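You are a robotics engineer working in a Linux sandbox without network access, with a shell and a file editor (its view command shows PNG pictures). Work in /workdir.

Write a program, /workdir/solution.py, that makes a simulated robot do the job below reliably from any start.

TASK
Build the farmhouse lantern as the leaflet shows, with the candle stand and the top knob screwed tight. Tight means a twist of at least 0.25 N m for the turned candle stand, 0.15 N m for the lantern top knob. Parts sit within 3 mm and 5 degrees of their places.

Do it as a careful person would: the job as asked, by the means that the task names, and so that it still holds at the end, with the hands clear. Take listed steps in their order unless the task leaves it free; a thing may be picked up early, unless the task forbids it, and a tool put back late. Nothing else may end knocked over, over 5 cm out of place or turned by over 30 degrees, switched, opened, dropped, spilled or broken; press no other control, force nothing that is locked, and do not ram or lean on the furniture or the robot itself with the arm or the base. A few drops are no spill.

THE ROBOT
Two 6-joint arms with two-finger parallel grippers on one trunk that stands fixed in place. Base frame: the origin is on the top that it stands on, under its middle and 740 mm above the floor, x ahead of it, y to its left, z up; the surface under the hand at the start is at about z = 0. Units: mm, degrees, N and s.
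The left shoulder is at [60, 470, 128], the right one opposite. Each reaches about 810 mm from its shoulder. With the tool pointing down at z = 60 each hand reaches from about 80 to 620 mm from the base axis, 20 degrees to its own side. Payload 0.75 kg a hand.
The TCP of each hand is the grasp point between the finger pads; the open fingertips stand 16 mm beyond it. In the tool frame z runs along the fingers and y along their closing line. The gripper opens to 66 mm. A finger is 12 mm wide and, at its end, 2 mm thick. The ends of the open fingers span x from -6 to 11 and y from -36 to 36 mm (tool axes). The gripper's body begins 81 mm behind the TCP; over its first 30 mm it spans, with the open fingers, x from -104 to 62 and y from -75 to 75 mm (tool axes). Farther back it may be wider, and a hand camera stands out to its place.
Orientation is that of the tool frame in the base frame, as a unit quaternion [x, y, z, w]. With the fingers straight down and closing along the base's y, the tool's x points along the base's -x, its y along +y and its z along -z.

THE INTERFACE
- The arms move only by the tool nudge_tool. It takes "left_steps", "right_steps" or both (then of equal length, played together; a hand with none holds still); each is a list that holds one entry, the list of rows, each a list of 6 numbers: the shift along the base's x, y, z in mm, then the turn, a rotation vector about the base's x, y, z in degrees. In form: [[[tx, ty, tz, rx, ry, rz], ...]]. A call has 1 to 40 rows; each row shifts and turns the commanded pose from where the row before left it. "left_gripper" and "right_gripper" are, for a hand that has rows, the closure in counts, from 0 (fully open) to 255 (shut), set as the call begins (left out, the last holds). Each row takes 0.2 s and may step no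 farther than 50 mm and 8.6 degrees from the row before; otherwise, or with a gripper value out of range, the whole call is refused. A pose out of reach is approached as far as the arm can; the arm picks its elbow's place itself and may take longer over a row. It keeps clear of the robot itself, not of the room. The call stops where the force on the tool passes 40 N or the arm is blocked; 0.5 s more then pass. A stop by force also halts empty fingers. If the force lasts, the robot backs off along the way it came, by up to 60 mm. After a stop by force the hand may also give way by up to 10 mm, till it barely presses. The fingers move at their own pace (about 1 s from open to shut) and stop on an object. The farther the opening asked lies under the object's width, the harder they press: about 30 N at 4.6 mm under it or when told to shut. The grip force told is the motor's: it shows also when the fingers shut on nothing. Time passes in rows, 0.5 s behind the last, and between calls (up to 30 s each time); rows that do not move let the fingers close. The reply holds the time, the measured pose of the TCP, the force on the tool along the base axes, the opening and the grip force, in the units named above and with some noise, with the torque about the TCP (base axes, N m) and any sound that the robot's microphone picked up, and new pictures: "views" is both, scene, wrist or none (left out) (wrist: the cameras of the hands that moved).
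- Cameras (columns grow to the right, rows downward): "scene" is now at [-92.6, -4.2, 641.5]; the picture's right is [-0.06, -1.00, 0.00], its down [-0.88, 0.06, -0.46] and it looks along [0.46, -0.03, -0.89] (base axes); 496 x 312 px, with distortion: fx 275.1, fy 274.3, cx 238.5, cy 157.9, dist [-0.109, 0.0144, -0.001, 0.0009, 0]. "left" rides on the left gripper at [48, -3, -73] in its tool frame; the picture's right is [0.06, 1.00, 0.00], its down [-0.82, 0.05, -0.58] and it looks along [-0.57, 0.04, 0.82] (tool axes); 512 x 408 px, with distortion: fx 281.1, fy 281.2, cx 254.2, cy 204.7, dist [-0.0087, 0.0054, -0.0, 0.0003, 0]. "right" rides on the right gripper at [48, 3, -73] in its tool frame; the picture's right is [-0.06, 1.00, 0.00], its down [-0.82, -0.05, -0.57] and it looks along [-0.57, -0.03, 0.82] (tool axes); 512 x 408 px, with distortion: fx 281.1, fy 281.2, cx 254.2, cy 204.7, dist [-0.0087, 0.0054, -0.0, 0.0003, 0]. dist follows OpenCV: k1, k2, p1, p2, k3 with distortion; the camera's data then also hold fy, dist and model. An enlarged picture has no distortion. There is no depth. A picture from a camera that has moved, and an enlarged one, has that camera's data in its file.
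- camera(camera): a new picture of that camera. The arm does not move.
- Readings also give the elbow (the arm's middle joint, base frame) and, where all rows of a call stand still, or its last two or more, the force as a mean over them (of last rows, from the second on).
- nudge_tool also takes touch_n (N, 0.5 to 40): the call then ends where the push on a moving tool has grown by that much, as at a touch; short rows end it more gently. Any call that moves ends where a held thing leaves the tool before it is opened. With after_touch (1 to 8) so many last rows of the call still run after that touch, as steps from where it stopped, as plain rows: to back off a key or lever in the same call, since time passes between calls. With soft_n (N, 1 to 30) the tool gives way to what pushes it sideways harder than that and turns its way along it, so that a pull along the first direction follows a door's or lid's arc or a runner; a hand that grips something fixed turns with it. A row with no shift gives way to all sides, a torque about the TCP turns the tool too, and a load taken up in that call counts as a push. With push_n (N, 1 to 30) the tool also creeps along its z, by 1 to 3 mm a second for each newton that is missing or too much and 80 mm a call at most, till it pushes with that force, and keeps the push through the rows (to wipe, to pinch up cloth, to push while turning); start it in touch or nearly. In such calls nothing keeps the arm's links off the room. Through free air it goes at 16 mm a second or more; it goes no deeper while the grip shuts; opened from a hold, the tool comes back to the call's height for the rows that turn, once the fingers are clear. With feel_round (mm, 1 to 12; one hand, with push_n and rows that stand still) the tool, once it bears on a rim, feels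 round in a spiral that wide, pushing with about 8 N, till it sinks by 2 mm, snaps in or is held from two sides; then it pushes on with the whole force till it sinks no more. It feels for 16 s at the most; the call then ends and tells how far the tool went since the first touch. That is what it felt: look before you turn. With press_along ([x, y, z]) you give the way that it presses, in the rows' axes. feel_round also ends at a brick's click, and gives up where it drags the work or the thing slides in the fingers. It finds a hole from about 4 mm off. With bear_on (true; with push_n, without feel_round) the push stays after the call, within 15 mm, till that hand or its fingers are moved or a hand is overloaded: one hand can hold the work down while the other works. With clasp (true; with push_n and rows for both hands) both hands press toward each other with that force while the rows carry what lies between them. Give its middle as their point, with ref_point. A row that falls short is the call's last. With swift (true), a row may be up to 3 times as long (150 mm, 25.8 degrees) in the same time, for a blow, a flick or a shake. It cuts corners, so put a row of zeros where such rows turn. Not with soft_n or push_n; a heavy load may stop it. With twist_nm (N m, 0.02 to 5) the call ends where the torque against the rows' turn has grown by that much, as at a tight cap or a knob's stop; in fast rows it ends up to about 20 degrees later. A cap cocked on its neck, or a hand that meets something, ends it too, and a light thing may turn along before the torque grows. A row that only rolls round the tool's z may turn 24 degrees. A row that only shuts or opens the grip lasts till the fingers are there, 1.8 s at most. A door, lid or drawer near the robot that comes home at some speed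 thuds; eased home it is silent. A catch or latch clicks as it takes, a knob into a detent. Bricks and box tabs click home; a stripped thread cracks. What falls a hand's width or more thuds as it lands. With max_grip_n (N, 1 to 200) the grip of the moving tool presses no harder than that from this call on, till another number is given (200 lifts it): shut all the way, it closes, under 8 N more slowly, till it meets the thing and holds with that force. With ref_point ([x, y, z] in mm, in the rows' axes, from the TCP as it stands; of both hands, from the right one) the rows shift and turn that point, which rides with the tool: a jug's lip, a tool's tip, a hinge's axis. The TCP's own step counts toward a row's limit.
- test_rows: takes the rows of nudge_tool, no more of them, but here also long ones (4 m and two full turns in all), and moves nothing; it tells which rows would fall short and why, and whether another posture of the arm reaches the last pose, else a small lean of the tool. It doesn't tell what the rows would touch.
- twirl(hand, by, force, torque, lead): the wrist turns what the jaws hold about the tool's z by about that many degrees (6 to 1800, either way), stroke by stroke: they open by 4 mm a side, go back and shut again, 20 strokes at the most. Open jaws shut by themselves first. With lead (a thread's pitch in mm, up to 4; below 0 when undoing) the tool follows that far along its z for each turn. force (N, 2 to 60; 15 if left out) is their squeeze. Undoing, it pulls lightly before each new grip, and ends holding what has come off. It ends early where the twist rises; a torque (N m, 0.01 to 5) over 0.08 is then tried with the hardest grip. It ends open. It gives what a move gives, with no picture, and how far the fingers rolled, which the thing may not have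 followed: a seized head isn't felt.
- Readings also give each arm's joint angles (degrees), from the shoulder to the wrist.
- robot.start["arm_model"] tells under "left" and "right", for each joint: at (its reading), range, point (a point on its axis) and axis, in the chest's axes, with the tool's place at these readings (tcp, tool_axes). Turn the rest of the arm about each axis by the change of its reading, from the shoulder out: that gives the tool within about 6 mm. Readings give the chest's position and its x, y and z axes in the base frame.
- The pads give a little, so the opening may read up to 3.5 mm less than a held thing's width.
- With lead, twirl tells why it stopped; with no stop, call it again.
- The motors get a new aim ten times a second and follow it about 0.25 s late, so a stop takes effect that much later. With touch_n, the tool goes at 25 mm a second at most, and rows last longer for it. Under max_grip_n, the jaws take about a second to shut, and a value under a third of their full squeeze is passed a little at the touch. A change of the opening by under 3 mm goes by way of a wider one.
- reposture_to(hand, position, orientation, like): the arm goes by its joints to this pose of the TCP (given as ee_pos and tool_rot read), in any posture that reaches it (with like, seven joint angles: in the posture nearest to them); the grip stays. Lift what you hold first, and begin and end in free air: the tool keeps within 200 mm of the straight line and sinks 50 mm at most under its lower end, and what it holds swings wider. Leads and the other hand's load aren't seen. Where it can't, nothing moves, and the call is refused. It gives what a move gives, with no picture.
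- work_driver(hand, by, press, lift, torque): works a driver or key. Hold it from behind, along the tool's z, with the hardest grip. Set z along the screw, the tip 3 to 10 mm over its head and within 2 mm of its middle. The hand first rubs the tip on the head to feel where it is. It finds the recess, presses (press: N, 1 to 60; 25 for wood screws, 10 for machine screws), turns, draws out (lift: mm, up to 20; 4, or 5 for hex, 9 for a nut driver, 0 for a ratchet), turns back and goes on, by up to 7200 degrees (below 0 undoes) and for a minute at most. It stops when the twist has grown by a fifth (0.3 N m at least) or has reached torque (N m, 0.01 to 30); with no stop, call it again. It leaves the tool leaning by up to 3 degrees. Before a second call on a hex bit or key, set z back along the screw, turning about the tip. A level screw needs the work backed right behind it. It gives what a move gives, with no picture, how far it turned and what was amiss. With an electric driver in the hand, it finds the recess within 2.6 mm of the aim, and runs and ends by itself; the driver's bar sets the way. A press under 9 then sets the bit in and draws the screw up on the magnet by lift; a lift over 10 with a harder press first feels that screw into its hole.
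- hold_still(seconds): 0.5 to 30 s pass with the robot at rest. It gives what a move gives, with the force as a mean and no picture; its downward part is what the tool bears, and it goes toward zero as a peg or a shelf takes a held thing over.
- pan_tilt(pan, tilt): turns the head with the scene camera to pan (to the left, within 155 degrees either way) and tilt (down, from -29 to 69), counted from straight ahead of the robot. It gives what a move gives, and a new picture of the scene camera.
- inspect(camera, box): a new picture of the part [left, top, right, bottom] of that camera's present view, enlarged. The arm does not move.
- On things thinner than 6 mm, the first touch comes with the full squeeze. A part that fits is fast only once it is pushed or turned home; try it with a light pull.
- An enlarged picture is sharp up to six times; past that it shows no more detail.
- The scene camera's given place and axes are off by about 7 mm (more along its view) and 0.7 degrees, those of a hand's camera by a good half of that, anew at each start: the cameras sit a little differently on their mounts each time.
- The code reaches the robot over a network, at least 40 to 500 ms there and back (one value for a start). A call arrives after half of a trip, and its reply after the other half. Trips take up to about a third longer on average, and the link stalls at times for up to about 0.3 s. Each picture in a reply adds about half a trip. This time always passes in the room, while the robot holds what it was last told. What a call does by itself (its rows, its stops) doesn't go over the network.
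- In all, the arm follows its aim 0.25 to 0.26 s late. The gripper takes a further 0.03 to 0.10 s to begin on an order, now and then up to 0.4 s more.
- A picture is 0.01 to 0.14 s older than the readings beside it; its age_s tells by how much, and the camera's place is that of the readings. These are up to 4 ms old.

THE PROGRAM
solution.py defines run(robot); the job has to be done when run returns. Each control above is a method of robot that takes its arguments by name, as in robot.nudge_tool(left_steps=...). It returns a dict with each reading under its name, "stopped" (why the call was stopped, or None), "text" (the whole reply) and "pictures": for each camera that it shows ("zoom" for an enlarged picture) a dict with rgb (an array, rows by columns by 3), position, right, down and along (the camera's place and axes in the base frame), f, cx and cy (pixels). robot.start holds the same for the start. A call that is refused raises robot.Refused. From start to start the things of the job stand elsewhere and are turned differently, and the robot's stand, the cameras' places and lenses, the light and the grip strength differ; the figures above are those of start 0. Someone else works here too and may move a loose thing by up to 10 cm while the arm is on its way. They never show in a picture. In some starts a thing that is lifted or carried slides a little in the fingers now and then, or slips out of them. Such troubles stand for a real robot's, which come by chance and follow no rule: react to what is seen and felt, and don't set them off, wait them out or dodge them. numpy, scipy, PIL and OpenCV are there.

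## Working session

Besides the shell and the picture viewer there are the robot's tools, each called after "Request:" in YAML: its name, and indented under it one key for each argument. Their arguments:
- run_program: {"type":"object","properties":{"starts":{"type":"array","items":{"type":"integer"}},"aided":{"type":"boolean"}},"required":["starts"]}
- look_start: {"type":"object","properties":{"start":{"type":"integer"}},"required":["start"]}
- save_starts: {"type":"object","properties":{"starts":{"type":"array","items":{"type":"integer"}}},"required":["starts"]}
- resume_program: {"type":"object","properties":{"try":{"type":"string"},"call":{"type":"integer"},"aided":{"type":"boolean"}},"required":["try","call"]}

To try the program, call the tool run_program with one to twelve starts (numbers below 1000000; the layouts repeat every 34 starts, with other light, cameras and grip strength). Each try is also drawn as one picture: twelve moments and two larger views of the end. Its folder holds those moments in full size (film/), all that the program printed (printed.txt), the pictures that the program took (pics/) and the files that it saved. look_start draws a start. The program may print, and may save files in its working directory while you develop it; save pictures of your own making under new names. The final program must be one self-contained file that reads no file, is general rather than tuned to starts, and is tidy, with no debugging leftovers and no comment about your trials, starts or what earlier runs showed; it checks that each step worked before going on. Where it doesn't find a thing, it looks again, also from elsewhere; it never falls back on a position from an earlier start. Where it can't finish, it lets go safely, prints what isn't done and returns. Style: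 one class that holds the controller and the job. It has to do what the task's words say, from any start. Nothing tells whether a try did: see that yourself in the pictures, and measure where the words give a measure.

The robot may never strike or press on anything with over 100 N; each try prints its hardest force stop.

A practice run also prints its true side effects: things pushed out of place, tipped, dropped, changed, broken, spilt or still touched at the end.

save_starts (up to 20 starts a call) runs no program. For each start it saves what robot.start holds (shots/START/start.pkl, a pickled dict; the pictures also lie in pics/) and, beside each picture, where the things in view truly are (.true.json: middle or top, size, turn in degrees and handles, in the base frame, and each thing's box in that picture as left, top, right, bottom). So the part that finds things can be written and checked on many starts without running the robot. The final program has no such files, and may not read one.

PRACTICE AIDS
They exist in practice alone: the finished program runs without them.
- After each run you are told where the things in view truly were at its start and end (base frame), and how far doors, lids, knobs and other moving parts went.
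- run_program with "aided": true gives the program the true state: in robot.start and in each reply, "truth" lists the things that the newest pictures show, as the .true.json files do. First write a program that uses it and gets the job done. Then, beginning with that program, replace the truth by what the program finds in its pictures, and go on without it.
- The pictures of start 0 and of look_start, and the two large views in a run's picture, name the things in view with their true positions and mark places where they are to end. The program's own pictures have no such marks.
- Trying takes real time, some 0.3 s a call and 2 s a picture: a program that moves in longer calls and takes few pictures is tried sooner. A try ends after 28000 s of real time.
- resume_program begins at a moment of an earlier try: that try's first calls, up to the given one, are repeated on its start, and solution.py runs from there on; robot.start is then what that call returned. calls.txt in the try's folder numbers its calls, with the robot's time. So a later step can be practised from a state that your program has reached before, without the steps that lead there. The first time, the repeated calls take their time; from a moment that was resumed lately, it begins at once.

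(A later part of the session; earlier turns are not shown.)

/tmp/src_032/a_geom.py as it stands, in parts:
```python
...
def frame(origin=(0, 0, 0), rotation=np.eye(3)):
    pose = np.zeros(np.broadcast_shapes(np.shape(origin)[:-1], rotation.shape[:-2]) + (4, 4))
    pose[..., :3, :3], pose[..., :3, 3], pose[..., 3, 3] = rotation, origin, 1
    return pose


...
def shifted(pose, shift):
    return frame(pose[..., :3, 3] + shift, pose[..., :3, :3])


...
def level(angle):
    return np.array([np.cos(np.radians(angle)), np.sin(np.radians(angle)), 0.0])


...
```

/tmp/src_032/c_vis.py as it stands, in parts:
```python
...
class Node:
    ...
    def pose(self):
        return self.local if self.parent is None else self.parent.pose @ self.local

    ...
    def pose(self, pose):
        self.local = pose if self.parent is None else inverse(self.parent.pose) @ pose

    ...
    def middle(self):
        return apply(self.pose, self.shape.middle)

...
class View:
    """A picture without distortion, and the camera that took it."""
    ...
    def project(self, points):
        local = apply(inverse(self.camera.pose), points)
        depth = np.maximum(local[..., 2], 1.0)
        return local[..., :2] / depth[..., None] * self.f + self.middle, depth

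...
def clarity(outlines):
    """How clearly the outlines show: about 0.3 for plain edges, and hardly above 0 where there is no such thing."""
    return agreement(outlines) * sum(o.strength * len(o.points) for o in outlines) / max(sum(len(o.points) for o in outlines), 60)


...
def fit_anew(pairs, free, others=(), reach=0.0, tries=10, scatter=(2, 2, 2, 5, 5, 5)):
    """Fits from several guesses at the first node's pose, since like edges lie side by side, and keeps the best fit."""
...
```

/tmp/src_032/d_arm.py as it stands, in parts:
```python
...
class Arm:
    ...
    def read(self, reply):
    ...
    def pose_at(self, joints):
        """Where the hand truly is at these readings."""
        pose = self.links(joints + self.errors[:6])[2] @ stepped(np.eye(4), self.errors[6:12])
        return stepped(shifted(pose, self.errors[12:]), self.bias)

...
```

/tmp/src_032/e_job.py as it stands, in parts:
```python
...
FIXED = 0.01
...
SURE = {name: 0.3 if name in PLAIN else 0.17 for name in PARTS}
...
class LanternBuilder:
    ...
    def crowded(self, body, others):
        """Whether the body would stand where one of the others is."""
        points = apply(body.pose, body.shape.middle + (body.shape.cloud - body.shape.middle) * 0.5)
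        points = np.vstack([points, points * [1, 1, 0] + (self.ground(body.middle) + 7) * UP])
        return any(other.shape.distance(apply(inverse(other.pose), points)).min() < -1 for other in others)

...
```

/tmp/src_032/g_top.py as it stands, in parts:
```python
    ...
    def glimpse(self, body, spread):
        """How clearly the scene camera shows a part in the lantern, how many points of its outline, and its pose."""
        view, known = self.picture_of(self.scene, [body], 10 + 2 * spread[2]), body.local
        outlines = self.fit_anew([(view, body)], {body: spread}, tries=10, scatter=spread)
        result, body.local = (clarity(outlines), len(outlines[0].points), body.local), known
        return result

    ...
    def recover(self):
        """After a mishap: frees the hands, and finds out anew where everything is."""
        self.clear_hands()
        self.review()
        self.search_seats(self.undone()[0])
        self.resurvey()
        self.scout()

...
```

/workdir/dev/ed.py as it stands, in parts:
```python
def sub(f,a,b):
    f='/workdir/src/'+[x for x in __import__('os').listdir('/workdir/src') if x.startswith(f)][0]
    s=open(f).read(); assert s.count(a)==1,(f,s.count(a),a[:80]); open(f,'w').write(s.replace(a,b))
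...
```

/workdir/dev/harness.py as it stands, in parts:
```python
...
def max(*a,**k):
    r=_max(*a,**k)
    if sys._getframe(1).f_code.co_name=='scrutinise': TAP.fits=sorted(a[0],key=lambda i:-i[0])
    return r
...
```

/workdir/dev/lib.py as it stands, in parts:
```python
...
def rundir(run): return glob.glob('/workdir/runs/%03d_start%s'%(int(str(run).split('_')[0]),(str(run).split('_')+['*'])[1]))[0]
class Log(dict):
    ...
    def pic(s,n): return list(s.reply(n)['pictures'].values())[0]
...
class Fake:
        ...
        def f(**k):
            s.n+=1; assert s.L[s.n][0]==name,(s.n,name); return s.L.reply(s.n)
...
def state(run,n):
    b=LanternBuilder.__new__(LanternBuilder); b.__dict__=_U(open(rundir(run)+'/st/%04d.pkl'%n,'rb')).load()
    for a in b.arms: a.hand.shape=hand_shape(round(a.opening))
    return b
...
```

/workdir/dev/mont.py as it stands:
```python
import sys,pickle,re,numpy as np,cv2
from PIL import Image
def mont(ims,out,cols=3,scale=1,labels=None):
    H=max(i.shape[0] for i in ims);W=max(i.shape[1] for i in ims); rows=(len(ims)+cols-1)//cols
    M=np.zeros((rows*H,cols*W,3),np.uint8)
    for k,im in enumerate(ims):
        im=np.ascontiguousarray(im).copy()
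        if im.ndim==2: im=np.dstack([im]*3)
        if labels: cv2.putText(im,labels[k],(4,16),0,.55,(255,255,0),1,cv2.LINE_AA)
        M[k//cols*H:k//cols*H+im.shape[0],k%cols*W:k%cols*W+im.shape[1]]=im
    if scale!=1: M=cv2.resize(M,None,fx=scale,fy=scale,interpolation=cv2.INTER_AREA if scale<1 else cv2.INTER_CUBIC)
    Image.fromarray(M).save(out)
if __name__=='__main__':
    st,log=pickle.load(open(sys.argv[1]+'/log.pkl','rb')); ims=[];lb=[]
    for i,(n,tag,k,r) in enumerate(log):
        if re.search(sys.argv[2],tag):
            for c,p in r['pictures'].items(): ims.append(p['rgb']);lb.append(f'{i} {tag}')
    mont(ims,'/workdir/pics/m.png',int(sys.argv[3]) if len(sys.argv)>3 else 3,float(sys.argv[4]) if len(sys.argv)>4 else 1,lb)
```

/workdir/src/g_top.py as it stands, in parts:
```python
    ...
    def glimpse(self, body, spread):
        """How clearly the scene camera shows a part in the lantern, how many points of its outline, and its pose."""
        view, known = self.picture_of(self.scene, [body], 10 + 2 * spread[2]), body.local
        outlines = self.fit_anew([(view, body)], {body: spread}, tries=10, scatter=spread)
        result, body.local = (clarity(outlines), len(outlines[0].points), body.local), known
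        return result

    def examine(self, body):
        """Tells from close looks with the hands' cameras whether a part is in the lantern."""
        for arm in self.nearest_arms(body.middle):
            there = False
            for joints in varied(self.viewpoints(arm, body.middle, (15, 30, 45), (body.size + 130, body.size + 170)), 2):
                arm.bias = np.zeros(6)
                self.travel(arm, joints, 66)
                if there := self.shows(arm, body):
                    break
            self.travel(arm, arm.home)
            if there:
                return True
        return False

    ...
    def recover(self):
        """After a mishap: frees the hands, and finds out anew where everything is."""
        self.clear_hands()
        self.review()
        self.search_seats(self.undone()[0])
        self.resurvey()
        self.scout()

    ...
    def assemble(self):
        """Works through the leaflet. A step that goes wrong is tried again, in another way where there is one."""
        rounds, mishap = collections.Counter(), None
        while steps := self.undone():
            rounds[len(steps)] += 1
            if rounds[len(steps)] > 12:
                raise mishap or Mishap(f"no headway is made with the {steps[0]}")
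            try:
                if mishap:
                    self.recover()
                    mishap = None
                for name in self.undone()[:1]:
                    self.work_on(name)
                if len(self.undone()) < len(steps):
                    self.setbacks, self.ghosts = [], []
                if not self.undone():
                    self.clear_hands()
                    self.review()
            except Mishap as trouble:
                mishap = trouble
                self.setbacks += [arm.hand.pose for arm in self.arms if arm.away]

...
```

View /workdir/pics/m.png

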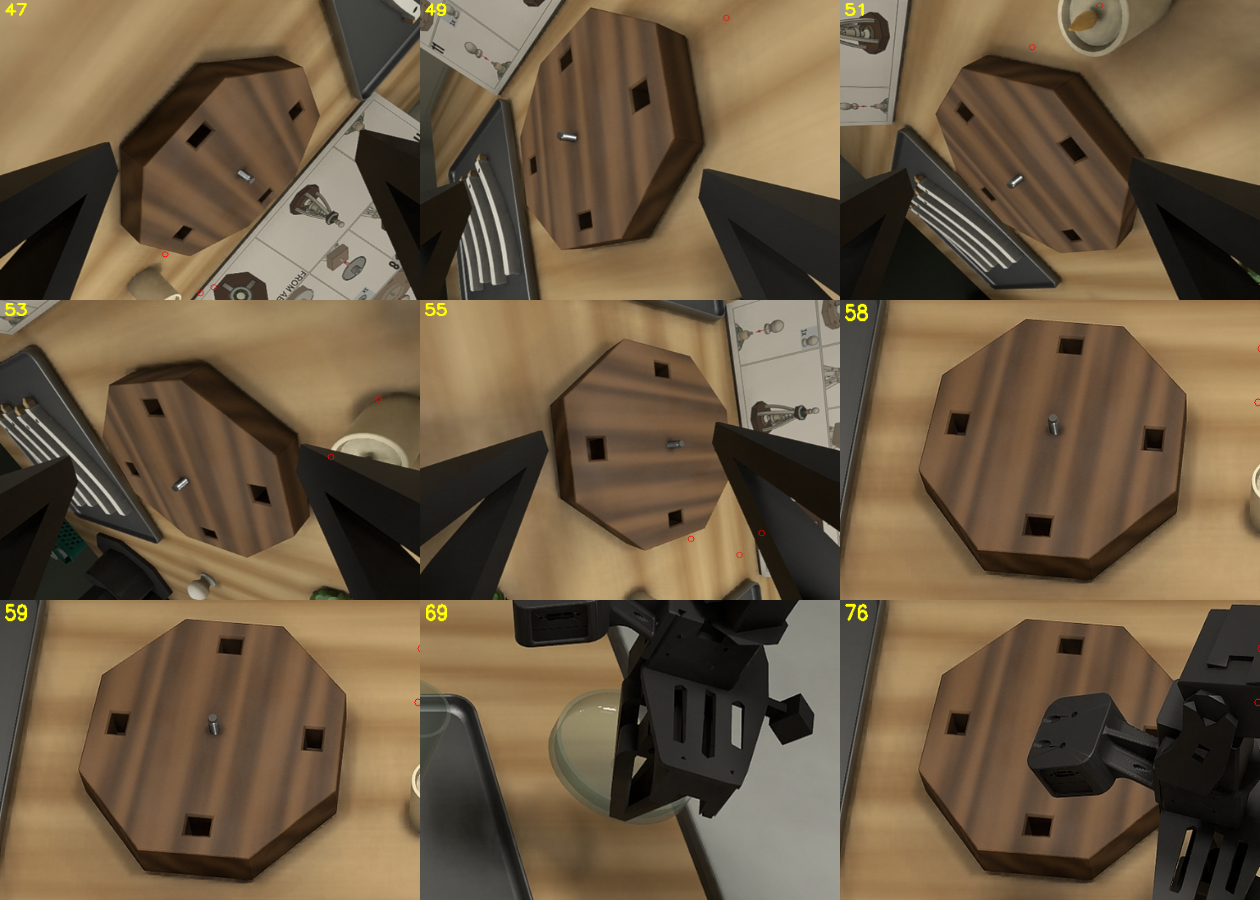

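```bash
cd /workdir; grep -nE -A16 '^def (clarity|fit_anew|agreement|overhead)' src/c_vis.py | cut -c1-170; grep -nE -B1 -A6 'def (support|strength)' src/c_vis.py; cat dev/ed.py; cat build.py | head -40
```

```text
286:def agreement(outlines):
287-    """The share of all the outlines' points that lie on edges."""
288-    return sum(o.support * len(o.points) for o in outlines) / max(sum(len(o.points) for o in outlines), 10)
289-
290-
291:def clarity(outlines):
292-    """How clearly the outlines show: about 0.3 for plain edges, and hardly above 0 where there is no such thing."""
293-    return agreement(outlines) * sum(o.strength * len(o.points) for o in outlines) / max(sum(len(o.points) for o in outlines), 60)
294-
295-
296-def promising(views, body, poses, others, reach, count):
297-    """Those of the body's poses on its parent in which its outline lies best on the edges, give or take reach (mm)."""
298-    before, scores = body.local, np.zeros(len(poses))
299-    for index, pose in enumerate(poses):
300-        body.local = pose
301-        for outline in (Outline(view, body, others) for view in views):
302-            if len(outline.points) > 15:
303-                span = int(np.clip(reach * np.median(outline.scale), 2, 60))
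304-                scores[index] += outline.scores((-span, -span), (span, span)).max() * np.sqrt(len(outline.points))
305-    body.local = before
306-    return [poses[index] for index in np.argsort(-scores)[:count]]
307-
--
309:def fit_anew(pairs, free, others=(), reach=0.0, tries=10, scatter=(2, 2, 2, 5, 5, 5)):
310-    """Fits from several guesses at the first node's pose, since like edges lie side by side, and keeps the best fit."""
311-    before, spreads, fits = [node.local for node in free], np.array(list(free.values())), []
312-    guesses = np.random.default_rng(0).normal(size=(tries // 2, 6)) * np.minimum(spreads[0], scatter)
313-    for guess in np.vstack([np.zeros(6), guesses, -guesses]):
314-        outlines = fit(pairs, free, others, reach, (1.6, 0.8, 0.4), [guess])
315-        drifts = [node.drift(local) for node, local in zip(free, before)]
316-        fits.append((match(outlines) * (1 - 0.01 * np.sum((drifts / spreads) ** 2)), drifts))
317-        for node, local in zip(free, before):
318-            node.local = local
319-    return fit(pairs, free, others, 0, (0.6, 0.35), max(fits, key=lambda item: item[0])[1])
320-
321-
322:def overhead(pictures, camera, f=640.0):
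323-    """Joins pictures of the scene camera into one view that looks straight down from where it stands."""
324-    down = Node(camera.name, frame(camera.place, np.array([[0.0, -1, 0], [-1, 0, 0], [0, 0, -1]])))
325-    down.attach(camera)
326-    middle, size = np.array([1.2, 1.35]) * f, (int(2.4 * f), int(1.3 * f))
327-    total = np.zeros(size[::-1] + (4,), np.float32)
328-    for picture in pictures:
329-        rows, columns = (np.minimum(np.arange(n), np.arange(n)[::-1]) + 1.0 for n in picture["rgb"].shape[:2])
330-        weights = np.outer(rows, columns)[..., None]
331-        warp = lens(f, *middle) @ down.local[:3, :3].T @ inverse(lens(picture["f"], picture["cx"], picture["cy"]))
332-        total += cv2.warpPerspective(np.dstack([picture["rgb"] * weights, weights]).astype(np.float32), warp, size)
333-    rgb = total[..., :3] / np.maximum(total[..., 3:], 1e-3)
334-    return View({"rgb": rgb.astype(np.uint8), "f": f, "cx": middle[0], "cy": middle[1]}, down)
335-
336-
337-def lens(f, cx, cy):
338-    return np.array([[f, 0, cx], [0, f, cy], [0, 0, 1]])
131-
132:    def strengths(self):
133-        """For each of twelve directions, how clearly an edge runs across it, from 0 to 1."""
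134-        if self._strengths is None:
135-            gx, gy = (cv2.Sobel(self.image, cv2.CV_32F, *d, scale=1 / 8) for d in ((1, 0), (0, 1)))
136-            xx, xy, yy = (cv2.GaussianBlur((a * b).sum(axis=2), (0, 0), 0.7) for a, b in ((gx, gx), (gx, gy), (gy, gy)))
137-            size = np.sqrt(xx + yy)
138-            ridge = size / (size + 1.0 + cv2.GaussianBlur(size, (0, 0), 5.0))
--
225-    @property
226:    def strength(self):
227-        return float(self.scores((-1, -1), (1, 1)).max()) if len(self.points) else 0.0
228-
229-    @property
230:    def support(self):
231-        """The share of the outline that lies on edges of the picture."""
232-        if self.found is None or not len(self.points):
233-            return 0.0
234-        return float(np.mean(self.misses(0.5)[1] > 0.3))
235-
236-
def sub(f,a,b):
    f='/workdir/src/'+[x for x in __import__('os').listdir('/workdir/src') if x.startswith(f)][0]
    s=open(f).read(); assert s.count(a)==1,(f,s.count(a),a[:80]); open(f,'w').write(s.replace(a,b))
def method(f,name,new):
    "replaces a method of the builder"
    import re
    f='/workdir/src/'+[x for x in __import__('os').listdir('/workdir/src') if x.startswith(f)][0]
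    s=open(f).read(); m=list(re.finditer(r'^    def %s\(.*?(?=^    def |^    @|^    # ---|^\S|\Z)'%name,s,re.S|re.M)); assert len(m)==1,(name,len(m))
    open(f,'w').write(s[:m[0].start()]+(new.strip('\n')+'\n\n' if new else '')+s[m[0].end():])
import sys,glob
s=''.join(open(f).read() for f in sorted(glob.glob('/workdir/src/*.py')))
if sys.argv[1]!='final':
    s+=open('/workdir/dev/harness.py').read()+'\nRESUME=%r\n'%((sys.argv[2],int(sys.argv[3])) if len(sys.argv)>2 else None,)+open('/workdir/dev/'+sys.argv[1]+'.py').read()
open('/workdir/solution.py','w').write(s); compile(s,'s','exec')
```

```bash
cd /workdir; cat > dev/q2.py <<'E'
from lib import *
import sys,re
run=sys.argv[1]
L=Log(run)
first=sorted(int(f[:4]) for f in os.listdir(rundir(run)+'/st'))[0]
b=state(run,first)
tiles=[L.pic(n) for n in sorted(L) if n<16 and L[n][0]=='inspect'][:12]
for a in b.arms: a.joints=a.home; a.hand.pose=a.pose_at(a.home); a.forearm.pose=frame([0,0,2000])
rng=np.random.default_rng(0)
def check(body):
    best=None
    for t in tiles:
        v=View(t,b.scene); px=v.project(body.middle[None])[0][0]
        d=np.abs(px/np.array(t['rgb'].shape[1::-1])-.5).max()
        if best is None or d<best[0]: best=d,v
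    v=best[1]; known=body.local; spread=[1,1,FIXED,FIXED,FIXED,1]
    o=b.fit_anew([(v,body)],{body:spread},tries=10,scatter=spread)
    body.local=known
    return clarity(o),len(o[0].points)
out=[]
for body in b.loose:
    c,n=check(body); own=body.pose; fake=[]
    for k in range(30):
        body.pose=shifted(own,rng.uniform(25,100)*level(rng.uniform(0,360)))
        if len(fake)<5 and not b.crowded(body,[x for x in b.bodies if x is not body and x.name!='tray']): fake.append(check(body)[0])
    body.pose=own
    out.append('%s %.2f/%d|%.2f,%.2f'%(body.name[:3],c,n,np.median(fake),max(fake)))
print(run,' '.join(out))
E
cd dev; nproc; for s in 24 25 26 27 28 29 30 31 32 33; do echo 032_$s; done | xargs -P 4 -n 1 python3 q2.py 2>&1 | tail -20
```

```text
2
  File "/workdir/dev/q2.py", line 5, in <genexpr>
    first=sorted(int(f[:4]) for f in os.listdir(rundir(run)+'/st'))[0]
                 ~~~^^^^^^^
ValueError: invalid literal for int() with base 10: 'w031'
Traceback (most recent call last):
  File "/workdir/dev/q2.py", line 5, in <module>
    first=sorted(int(f[:4]) for f in os.listdir(rundir(run)+'/st'))[0]
          ~~~~~~^^^^^^^^^^^^^^^^^^^^^^^^^^^^^^^^^^^^^^^^^^^^^^^^^^^
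  File "/workdir/dev/q2.py", line 5, in <genexpr>
    first=sorted(int(f[:4]) for f in os.listdir(rundir(run)+'/st'))[0]
                 ~~~^^^^^^^
ValueError: invalid literal for int() with base 10: 'w025'
Traceback (most recent call last):
  File "/workdir/dev/q2.py", line 5, in <module>
    first=sorted(int(f[:4]) for f in os.listdir(rundir(run)+'/st'))[0]
          ~~~~~~^^^^^^^^^^^^^^^^^^^^^^^^^^^^^^^^^^^^^^^^^^^^^^^^^^^
  File "/workdir/dev/q2.py", line 5, in <genexpr>
    first=sorted(int(f[:4]) for f in os.listdir(rundir(run)+'/st'))[0]
                 ~~~^^^^^^^
ValueError: invalid literal for int() with base 10: 'w034'
```

```bash
cd /workdir/dev; sed -i "s/os.listdir(rundir(run)+'\/st'))\[0\]/os.listdir(rundir(run)+'\/st') if f[0]=='0')[0]/" q2.py; for s in 24 25 26 27 28 29 30 31 32 33; do echo 032_$s; done | xargs -P 2 -n 1 python3 q2.py 2>&1 | tail -20
```

```text
032_25 rib 0.29/273|0.01,0.01 rib 0.29/272|0.01,0.02 rib 0.29/273|0.01,0.01 rib 0.24/272|0.00,0.02 sta 0.28/368|-0.00,-0.00 roo 0.38/193|-0.00,0.00 blo 0.30/308|-0.00,0.00 vot 0.28/192|-0.00,0.00 dis 0.20/282|-0.00,-0.00 chi 0.21/344|-0.00,0.00 rin 0.11/125|0.00,0.00 kno 0.18/160|0.00,0.00 bea 0.10/108|-0.00,-0.00
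032_24 rib 0.28/273|0.00,0.01 rib 0.29/273|0.01,0.04 rib 0.29/272|0.01,0.02 rib 0.24/272|0.00,0.02 sta 0.30/366|-0.00,0.01 roo 0.30/198|-0.00,0.00 blo 0.34/302|0.00,0.01 vot 0.21/189|-0.00,0.00 dis 0.15/318|-0.00,0.01 chi 0.12/308|-0.00,0.01 rin 0.12/122|-0.01,0.00 kno 0.23/137|-0.00,-0.00 bea 0.13/109|-0.00,0.00
032_27 rib 0.30/273|0.01,0.02 rib 0.32/272|0.01,0.01 rib 0.31/272|0.01,0.01 rib 0.26/272|0.00,0.01 sta 0.28/273|-0.00,0.01 roo 0.40/196|-0.00,0.00 blo 0.30/301|0.01,0.02 vot 0.12/191|-0.01,-0.00 dis 0.08/281|-0.00,-0.00 chi 0.14/344|-0.00,0.00 rin 0.07/121|-0.00,0.00 kno 0.07/140|0.00,0.01 bea 0.04/110|-0.00,-0.00
032_26 rib 0.32/284|0.00,0.01 rib 0.29/273|0.00,0.04 rib 0.30/273|0.00,0.01 rib 0.31/272|0.00,0.02 sta 0.25/369|-0.00,0.01 roo 0.32/198|-0.00,0.00 blo 0.29/297|-0.01,-0.00 vot 0.10/185|-0.00,0.01 dis 0.10/326|-0.00,-0.00 chi 0.21/312|0.00,0.02 rin 0.12/121|-0.01,-0.00 kno 0.18/160|0.00,0.00 bea 0.08/111|-0.00,0.00
032_29 rib 0.32/273|0.01,0.02 rib 0.37/248|0.00,0.01 rib 0.30/272|0.01,0.02 rib 0.24/272|0.00,0.02 sta 0.29/368|-0.00,0.01 roo 0.39/171|-0.00,0.01 blo 0.31/300|-0.00,0.00 vot 0.06/167|0.00,0.01 dis 0.15/266|-0.00,-0.00 chi 0.11/344|-0.00,-0.00 rin 0.06/123|-0.00,0.00 kno 0.15/120|-0.00,0.00 bea 0.12/108|-0.00,0.00
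032_28 rib 0.35/272|0.00,0.02 rib 0.33/272|0.01,0.03 rib 0.35/272|0.01,0.02 rib 0.33/271|0.01,0.02 sta 0.28/362|-0.01,0.00 roo 0.32/178|0.00,0.00 blo 0.35/303|-0.00,0.02 vot 0.22/187|-0.00,0.00 dis 0.24/326|-0.00,-0.00 chi 0.28/312|-0.00,0.00 rin 0.13/117|-0.01,0.00 kno 0.17/132|-0.00,0.01 bea 0.13/108|-0.00,-0.00
032_30 rib 0.30/273|0.00,0.01 rib 0.33/284|0.00,0.03 rib 0.32/273|0.00,0.01 rib 0.31/272|0.00,0.02 sta 0.28/367|-0.00,0.01 roo 0.38/195|-0.00,0.00 blo 0.36/298|-0.01,-0.01 vot 0.28/194|-0.00,0.00 dis 0.22/326|-0.00,-0.00 chi 0.17/344|-0.00,0.00 rin 0.09/119|-0.01,-0.00 kno 0.20/157|0.00,0.00 bea 0.13/108|-0.00,0.00
032_31 rib 0.32/272|0.00,0.01 rib 0.33/272|0.01,0.02 rib 0.31/271|0.01,0.01 rib 0.23/271|0.00,0.01 sta 0.31/339|-0.00,0.00 roo 0.36/185|0.00,0.00 blo 0.35/275|-0.00,-0.00 vot 0.17/188|-0.00,0.00 dis 0.15/326|-0.00,-0.00 chi 0.15/312|0.01,0.02 rin 0.06/121|-0.01,0.00 kno 0.20/159|-0.00,0.00 bea 0.12/104|0.00,0.00
032_32 rib 0.35/280|0.00,0.01 rib 0.35/273|0.01,0.02 rib 0.32/273|0.01,0.02 rib 0.33/272|0.00,0.01 sta 0.29/369|-0.00,0.00 roo 0.37/177|0.00,0.00 blo 0.34/301|0.00,0.00 vot 0.23/190|-0.00,0.00 dis 0.21/326|-0.00,-0.00 chi 0.26/344|-0.01,-0.00 rin 0.13/123|-0.00,0.00 kno 0.22/136|-0.00,0.00 bea 0.09/108|-0.00,0.00
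032_33 rib 0.28/273|0.00,0.02 rib 0.28/273|0.01,0.03 rib 0.29/272|0.01,0.02 rib 0.26/272|0.00,0.02 sta 0.27/366|0.00,0.01 roo 0.33/198|-0.00,0.00 blo 0.32/302|0.01,0.02 vot 0.28/193|-0.00,0.00 dis 0.20/326|-0.01,-0.00 chi 0.25/344|-0.00,-0.00 rin 0.12/117|-0.00,-0.00 kno 0.16/158|0.00,0.01 bea 0.05/105|0.00,0.01
```

```bash
cd /workdir/dev; python3 - <<'E'
from ed import *
sub('g','''    def examine(self, body):''','''    def disturbed(self):
        """Whether the scene camera shows an empty place where a loose part should be."""
        for body in self.loose:
            clear, count, _ = self.glimpse(body, [3, 3, FIXED, FIXED, FIXED, 3])
            if clear < 0.14 * SURE[body.name] and count > 90:
                return True
        return False

    def examine(self, body):''')
sub('g','''                if mishap:
                    self.recover()''','''                if mishap or self.disturbed():
                    self.recover()''')
sub('g','''"""After a mishap: frees the hands, and finds out anew where everything is."""''','''"""Frees the hands, and finds out anew where everything is."""''')
sub('g','''"""How clearly the scene camera shows a part in the lantern, how many points of its outline, and its pose."""''','''"""How clearly the scene camera shows a part at its place, how many points of its outline, and its pose."""''')
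E
sed -i 's/spread=\[1,1,FIXED,FIXED,FIXED,1\]/spread=[3,3,FIXED,FIXED,FIXED,3]/; s/c,n=check(body); own=body.pose; fake=\[\]/own=body.pose; c0,n=check(body); body.pose=shifted(own,3*level(rng.uniform(0,360))); c,n=check(body); n=int(100*c0); fake=[]/' q2.py; for s in 24 27 29 33; do echo 032_$s; done | xargs -P 2 -n 1 python3 q2.py 2>&1 | tail -20; cd ..; for s in 25 26 27 28 29 30 31 32 33; do echo -n "$s: "; grep -E ' stroke (stand|knob).*True' runs/032_start$s/trace.txt | awk '{printf "%s %s w%s; ", $4,$7,$(NF-1)}'; echo; grep -E 'seated rib' runs/032_start$s/trace.txt | awk '{printf "%s ", $8}'; echo; done
```

```text
032_27 rib 0.03/30|0.00,0.01 rib 0.04/31|0.01,0.02 rib 0.05/31|0.01,0.01 rib 0.02/26|0.00,0.01 sta 0.06/27|-0.00,0.02 roo 0.08/40|-0.00,0.00 blo 0.07/29|0.00,0.00 vot 0.05/11|-0.00,-0.00 dis 0.04/7|-0.00,-0.00 chi 0.13/13|-0.00,0.00 rin 0.04/6|-0.00,-0.00 kno 0.03/7|0.00,0.00 bea 0.06/4|-0.00,-0.00
032_24 rib 0.03/28|0.00,0.01 rib 0.05/29|0.01,0.03 rib 0.08/29|0.01,0.01 rib 0.03/24|0.01,0.01 sta 0.12/29|-0.00,-0.00 roo 0.08/30|-0.00,0.00 blo 0.03/33|-0.00,0.01 vot 0.11/21|-0.00,0.00 dis 0.07/14|0.00,0.00 chi 0.05/11|-0.00,0.00 rin 0.04/4|0.00,0.01 kno 0.06/22|-0.00,0.01 bea 0.05/13|0.00,0.00
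032_29 rib 0.01/32|0.00,0.02 rib 0.04/37|0.00,0.02 rib 0.07/30|0.00,0.01 rib 0.02/24|0.00,0.02 sta 0.11/28|0.00,0.00 roo 0.07/39|-0.00,0.00 blo 0.11/30|-0.00,0.00 vot 0.12/5|0.00,0.00 dis 0.07/15|-0.00,0.00 chi 0.04/10|-0.00,-0.00 rin 0.01/3|-0.00,0.00 kno 0.08/14|-0.00,-0.00 bea 0.04/11|-0.00,0.00
032_33 rib 0.03/27|0.00,0.01 rib 0.06/28|0.01,0.03 rib 0.07/28|0.01,0.02 rib 0.03/25|0.01,0.01 sta 0.10/26|0.00,0.01 roo 0.08/33|0.00,0.00 blo 0.02/31|0.00,0.00 vot 0.07/27|-0.00,0.00 dis 0.08/20|-0.00,0.00 chi 0.12/25|-0.00,-0.00 rin 0.06/11|-0.00,0.00 kno 0.07/16|0.00,0.00 bea 0.04/5|0.00,0.01
25: stand (203.76,True) w1248; stand (0,True) w1452; knob (9.87,True) w2208; knob (4.80,True) w2218; 
True True True True 
26: stand (216.15,True) w1251; stand (0,True) w1467; knob (38.49,True) w2212; knob (9.70,True) w2250; 
True True True True 
27: stand (229.01,True) w1245; stand (0,True) w1474; knob (9.84,True) w2212; knob (4.79,True) w2222; 
True True True True 
28: stand (50.91,True) w1419; stand (4.35,True) w1470; knob (117.88,True) w2124; knob (14.70,True) w2242; 
True True True True 
29: stand (18.69,True) w1448; stand (3.08,True) w1466; knob (67.74,True) w2160; knob (14.29,True) w2228; 
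True True True True 
30: stand (190.27,True) w1270; stand (4.01,True) w1460; knob (14.67,True) w2208; knob (9.74,True) w2223; 
True True True True 
31: stand (223.49,True) w1243; stand (4.72,True) w1467; knob (9.77,True) w2208; knob (8.27,True) w2218; 
True True True True 
32: stand (300.70,True) w943; stand (153.79,True) w1322; stand (3.59,True) w1476; knob (127.98,True) w2076; knob (3.16,True) w2204; 
True True True True 
33: stand (230.30,True) w1246; stand (0,True) w1476; knob (143.00,True) w2072; knob (9.75,True) w2215; 
True True True True 
```

```bash
cd /workdir/dev; sed -i 's/spread=\[3,3,FIXED,FIXED,FIXED,3\]/spread=[3,3,FIXED,FIXED,FIXED,3]/; s/tries=10,scatter=spread/reach=5,tries=2/' q2.py; for s in 24 27 29 33; do echo 032_$s; done | xargs -P 2 -n 1 python3 q2.py 2>&1 | tail -20; grep -n -A32 '^def fit(' ../src/c_vis.py | cut -c1-150
```

```text
032_27 rib 0.03/29|0.00,0.01 rib 0.04/31|0.01,0.01 rib 0.05/31|0.00,0.01 rib 0.02/26|0.00,0.01 sta 0.06/27|0.00,0.02 roo 0.08/39|-0.00,0.00 blo 0.07/29|0.00,0.01 vot 0.05/11|-0.00,0.00 dis 0.04/7|-0.00,-0.00 chi 0.13/12|-0.00,0.00 rin 0.01/6|0.00,0.00 kno 0.03/7|0.00,0.01 bea 0.05/4|-0.00,0.01
032_24 rib 0.03/28|0.00,0.01 rib 0.05/29|0.00,0.02 rib 0.08/29|0.00,0.01 rib 0.03/24|0.00,0.01 sta 0.12/29|-0.00,0.00 roo 0.08/30|0.00,0.00 blo 0.03/33|0.00,0.01 vot 0.11/21|0.00,0.01 dis 0.07/14|0.00,0.00 chi 0.05/11|-0.00,0.00 rin 0.04/4|0.00,0.01 kno 0.06/22|0.00,0.01 bea 0.05/13|0.00,0.00
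032_29 rib 0.01/32|0.00,0.03 rib 0.04/37|0.00,0.00 rib 0.07/30|0.00,0.01 rib 0.02/24|0.00,0.00 sta 0.11/28|0.00,0.01 roo 0.07/39|-0.00,0.00 blo 0.11/30|-0.00,0.00 vot 0.13/5|0.00,0.00 dis 0.07/15|-0.00,0.00 chi 0.04/10|-0.00,0.00 rin 0.04/7|-0.00,0.00 kno 0.08/14|-0.00,0.00 bea 0.04/11|-0.00,0.00
032_33 rib 0.03/28|0.00,0.01 rib 0.06/28|0.00,0.01 rib 0.07/28|0.00,0.01 rib 0.03/25|0.01,0.02 sta 0.10/26|0.00,0.01 roo 0.08/33|0.00,0.00 blo 0.02/31|0.00,0.00 vot 0.07/28|0.00,0.00 dis 0.08/20|-0.00,0.00 chi 0.12/25|-0.00,0.00 rin 0.06/11|0.00,0.00 kno 0.08/16|0.00,0.01 bea 0.04/4|0.00,0.01
237:def fit(pairs, free, others=(), reach=0.0, widths=(2.5, 1.2, 0.6, 0.35), guesses=(), expected=None):
238-    """Moves the free nodes till the bodies' outlines lie on the edges in their views.
239-
240-    pairs holds (view, body); free gives for each node how far it may be off its present pose, or off an expected
241-    one, as six standard deviations along and about its axes; reach (mm) is how far to search at first, and guesses
242-    holds nudges for the nodes to begin with. Returns the outlines."""
243-    nodes = list(free)
244-    start = {**{node: node.local for node in nodes}, **(expected or {})}
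245-    stiffness = np.concatenate([1 / np.square(np.asarray(free[node], float)) for node in nodes])
246-    outlines = []
247-    for node, guess in zip(nodes, guesses):
248-        node.nudge(guess)
249-    for width in ((None,) if reach else ()) + tuple(widths):
250-        outlines = [Outline(view, body, others) for view, body in pairs]
251-        usable = [outline for outline in outlines if len(outline.points) >= 6]
252-        for outline in usable:
253-            outline.snap(reach) if width is None else outline.search(2 * width)
254-        for _ in range(4):
255-            drift = np.concatenate([node.drift(start[node]) for node in nodes])
256-            matrix, vector = np.diag(stiffness), -stiffness * drift
257-            for outline in usable:
258-                misses, weights = outline.misses(1e3 if width is None else width)
259-                points, ways = outline.gradients()
260-                rows = np.zeros((len(points), 6 * len(nodes)))
261-                for i, node in enumerate(nodes):
262-                    sign = (node in outline.body.chain()) - (node in outline.view.camera.chain())
263-                    if sign:
264-                        axes = sign * (node.parent.pose[:3, :3] if node.parent else np.eye(3)) @ node.axes
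265-                        levers = np.radians(np.cross(points - apply(node.pose, node.pivot), ways))
266-                        rows[:, 6 * i:6 * i + 6] = np.c_[ways @ axes, levers @ axes]
267-                rough = 0.1 + outline.body.shape.rough
268-                noise = rough ** 2 + (0.4 / outline.scale) ** 2 + (3.0 if width is None else width / 3) ** 2
269-                weights = weights / noise * min(1.0, 60 / len(points))
```

```bash
cd /workdir/dev; python3 - <<'E'
s=open('q2.py').read()
s=s.replace("reach=5,tries=2","tries=10,scatter=spread").replace("    body.local=known\n    return clarity(o),len(o[0].points)","    r=clarity(o),len(o[0].points); body.local=known\n    return r")
open('q2.py','w').write(s)
E
for s in 24 27 29 33 26 31; do echo 032_$s; done | xargs -P 2 -n 1 python3 q2.py 2>&1 | tail -20
```

```text
032_24 rib 0.28/28|0.01,0.02 rib 0.29/29|0.02,0.05 rib 0.30/29|0.02,0.03 rib 0.24/24|0.01,0.02 sta 0.30/29|-0.00,-0.00 roo 0.31/31|-0.00,0.00 blo 0.34/34|-0.00,0.01 vot 0.22/22|-0.00,0.01 dis 0.15/15|0.00,0.01 chi 0.13/12|-0.00,0.00 rin 0.13/14|0.00,0.01 kno 0.23/23|-0.00,0.02 bea 0.13/13|-0.00,0.00
032_27 rib 0.30/30|0.00,0.02 rib 0.32/31|0.02,0.05 rib 0.31/31|0.01,0.04 rib 0.26/26|0.01,0.02 sta 0.28/27|-0.00,0.03 roo 0.41/40|-0.00,0.00 blo 0.30/29|0.02,0.03 vot 0.32/31|-0.00,-0.00 dis 0.20/20|-0.00,-0.00 chi 0.27/18|-0.00,0.00 rin 0.11/12|-0.00,-0.00 kno 0.18/18|0.00,0.01 bea 0.17/16|-0.00,-0.00
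032_29 rib 0.32/32|0.02,0.03 rib 0.37/37|0.00,0.03 rib 0.30/30|0.01,0.02 rib 0.24/23|0.01,0.06 sta 0.29/28|0.00,0.01 roo 0.39/39|-0.00,0.01 blo 0.31/30|-0.01,0.00 vot 0.27/26|0.00,0.01 dis 0.20/20|-0.00,0.01 chi 0.27/26|-0.00,-0.00 rin 0.10/10|-0.00,0.01 kno 0.21/20|-0.00,-0.00 bea 0.13/13|-0.00,0.02
032_33 rib 0.28/27|0.00,0.03 rib 0.28/28|0.02,0.04 rib 0.29/28|0.02,0.03 rib 0.26/25|0.01,0.03 sta 0.27/26|0.00,0.01 roo 0.33/33|-0.00,0.00 blo 0.32/31|0.00,0.02 vot 0.26/26|-0.00,0.01 dis 0.21/20|-0.00,0.01 chi 0.27/26|-0.00,-0.00 rin 0.15/15|-0.00,0.00 kno 0.20/19|0.00,0.01 bea 0.07/7|0.00,0.02
032_26 rib 0.32/31|0.01,0.01 rib 0.29/28|0.02,0.05 rib 0.30/29|0.02,0.03 rib 0.31/30|0.02,0.03 sta 0.25/25|0.00,0.01 roo 0.32/31|-0.00,-0.00 blo 0.29/29|-0.01,0.01 vot 0.22/22|0.00,0.01 dis 0.23/22|-0.00,0.00 chi 0.23/23|-0.00,0.02 rin 0.17/16|-0.00,0.00 kno 0.19/19|0.00,0.01 bea 0.12/10|-0.00,-0.00
032_31 rib 0.32/31|-0.00,0.02 rib 0.33/32|0.01,0.04 rib 0.30/30|0.01,0.02 rib 0.24/23|0.01,0.02 sta 0.31/31|-0.00,0.00 roo 0.36/36|-0.00,-0.00 blo 0.35/34|-0.00,0.02 vot 0.19/19|-0.00,0.01 dis 0.24/23|-0.01,0.00 chi 0.21/21|0.01,0.05 rin 0.11/10|0.00,0.01 kno 0.25/25|-0.00,0.00 bea 0.07/8|0.00,0.02
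```

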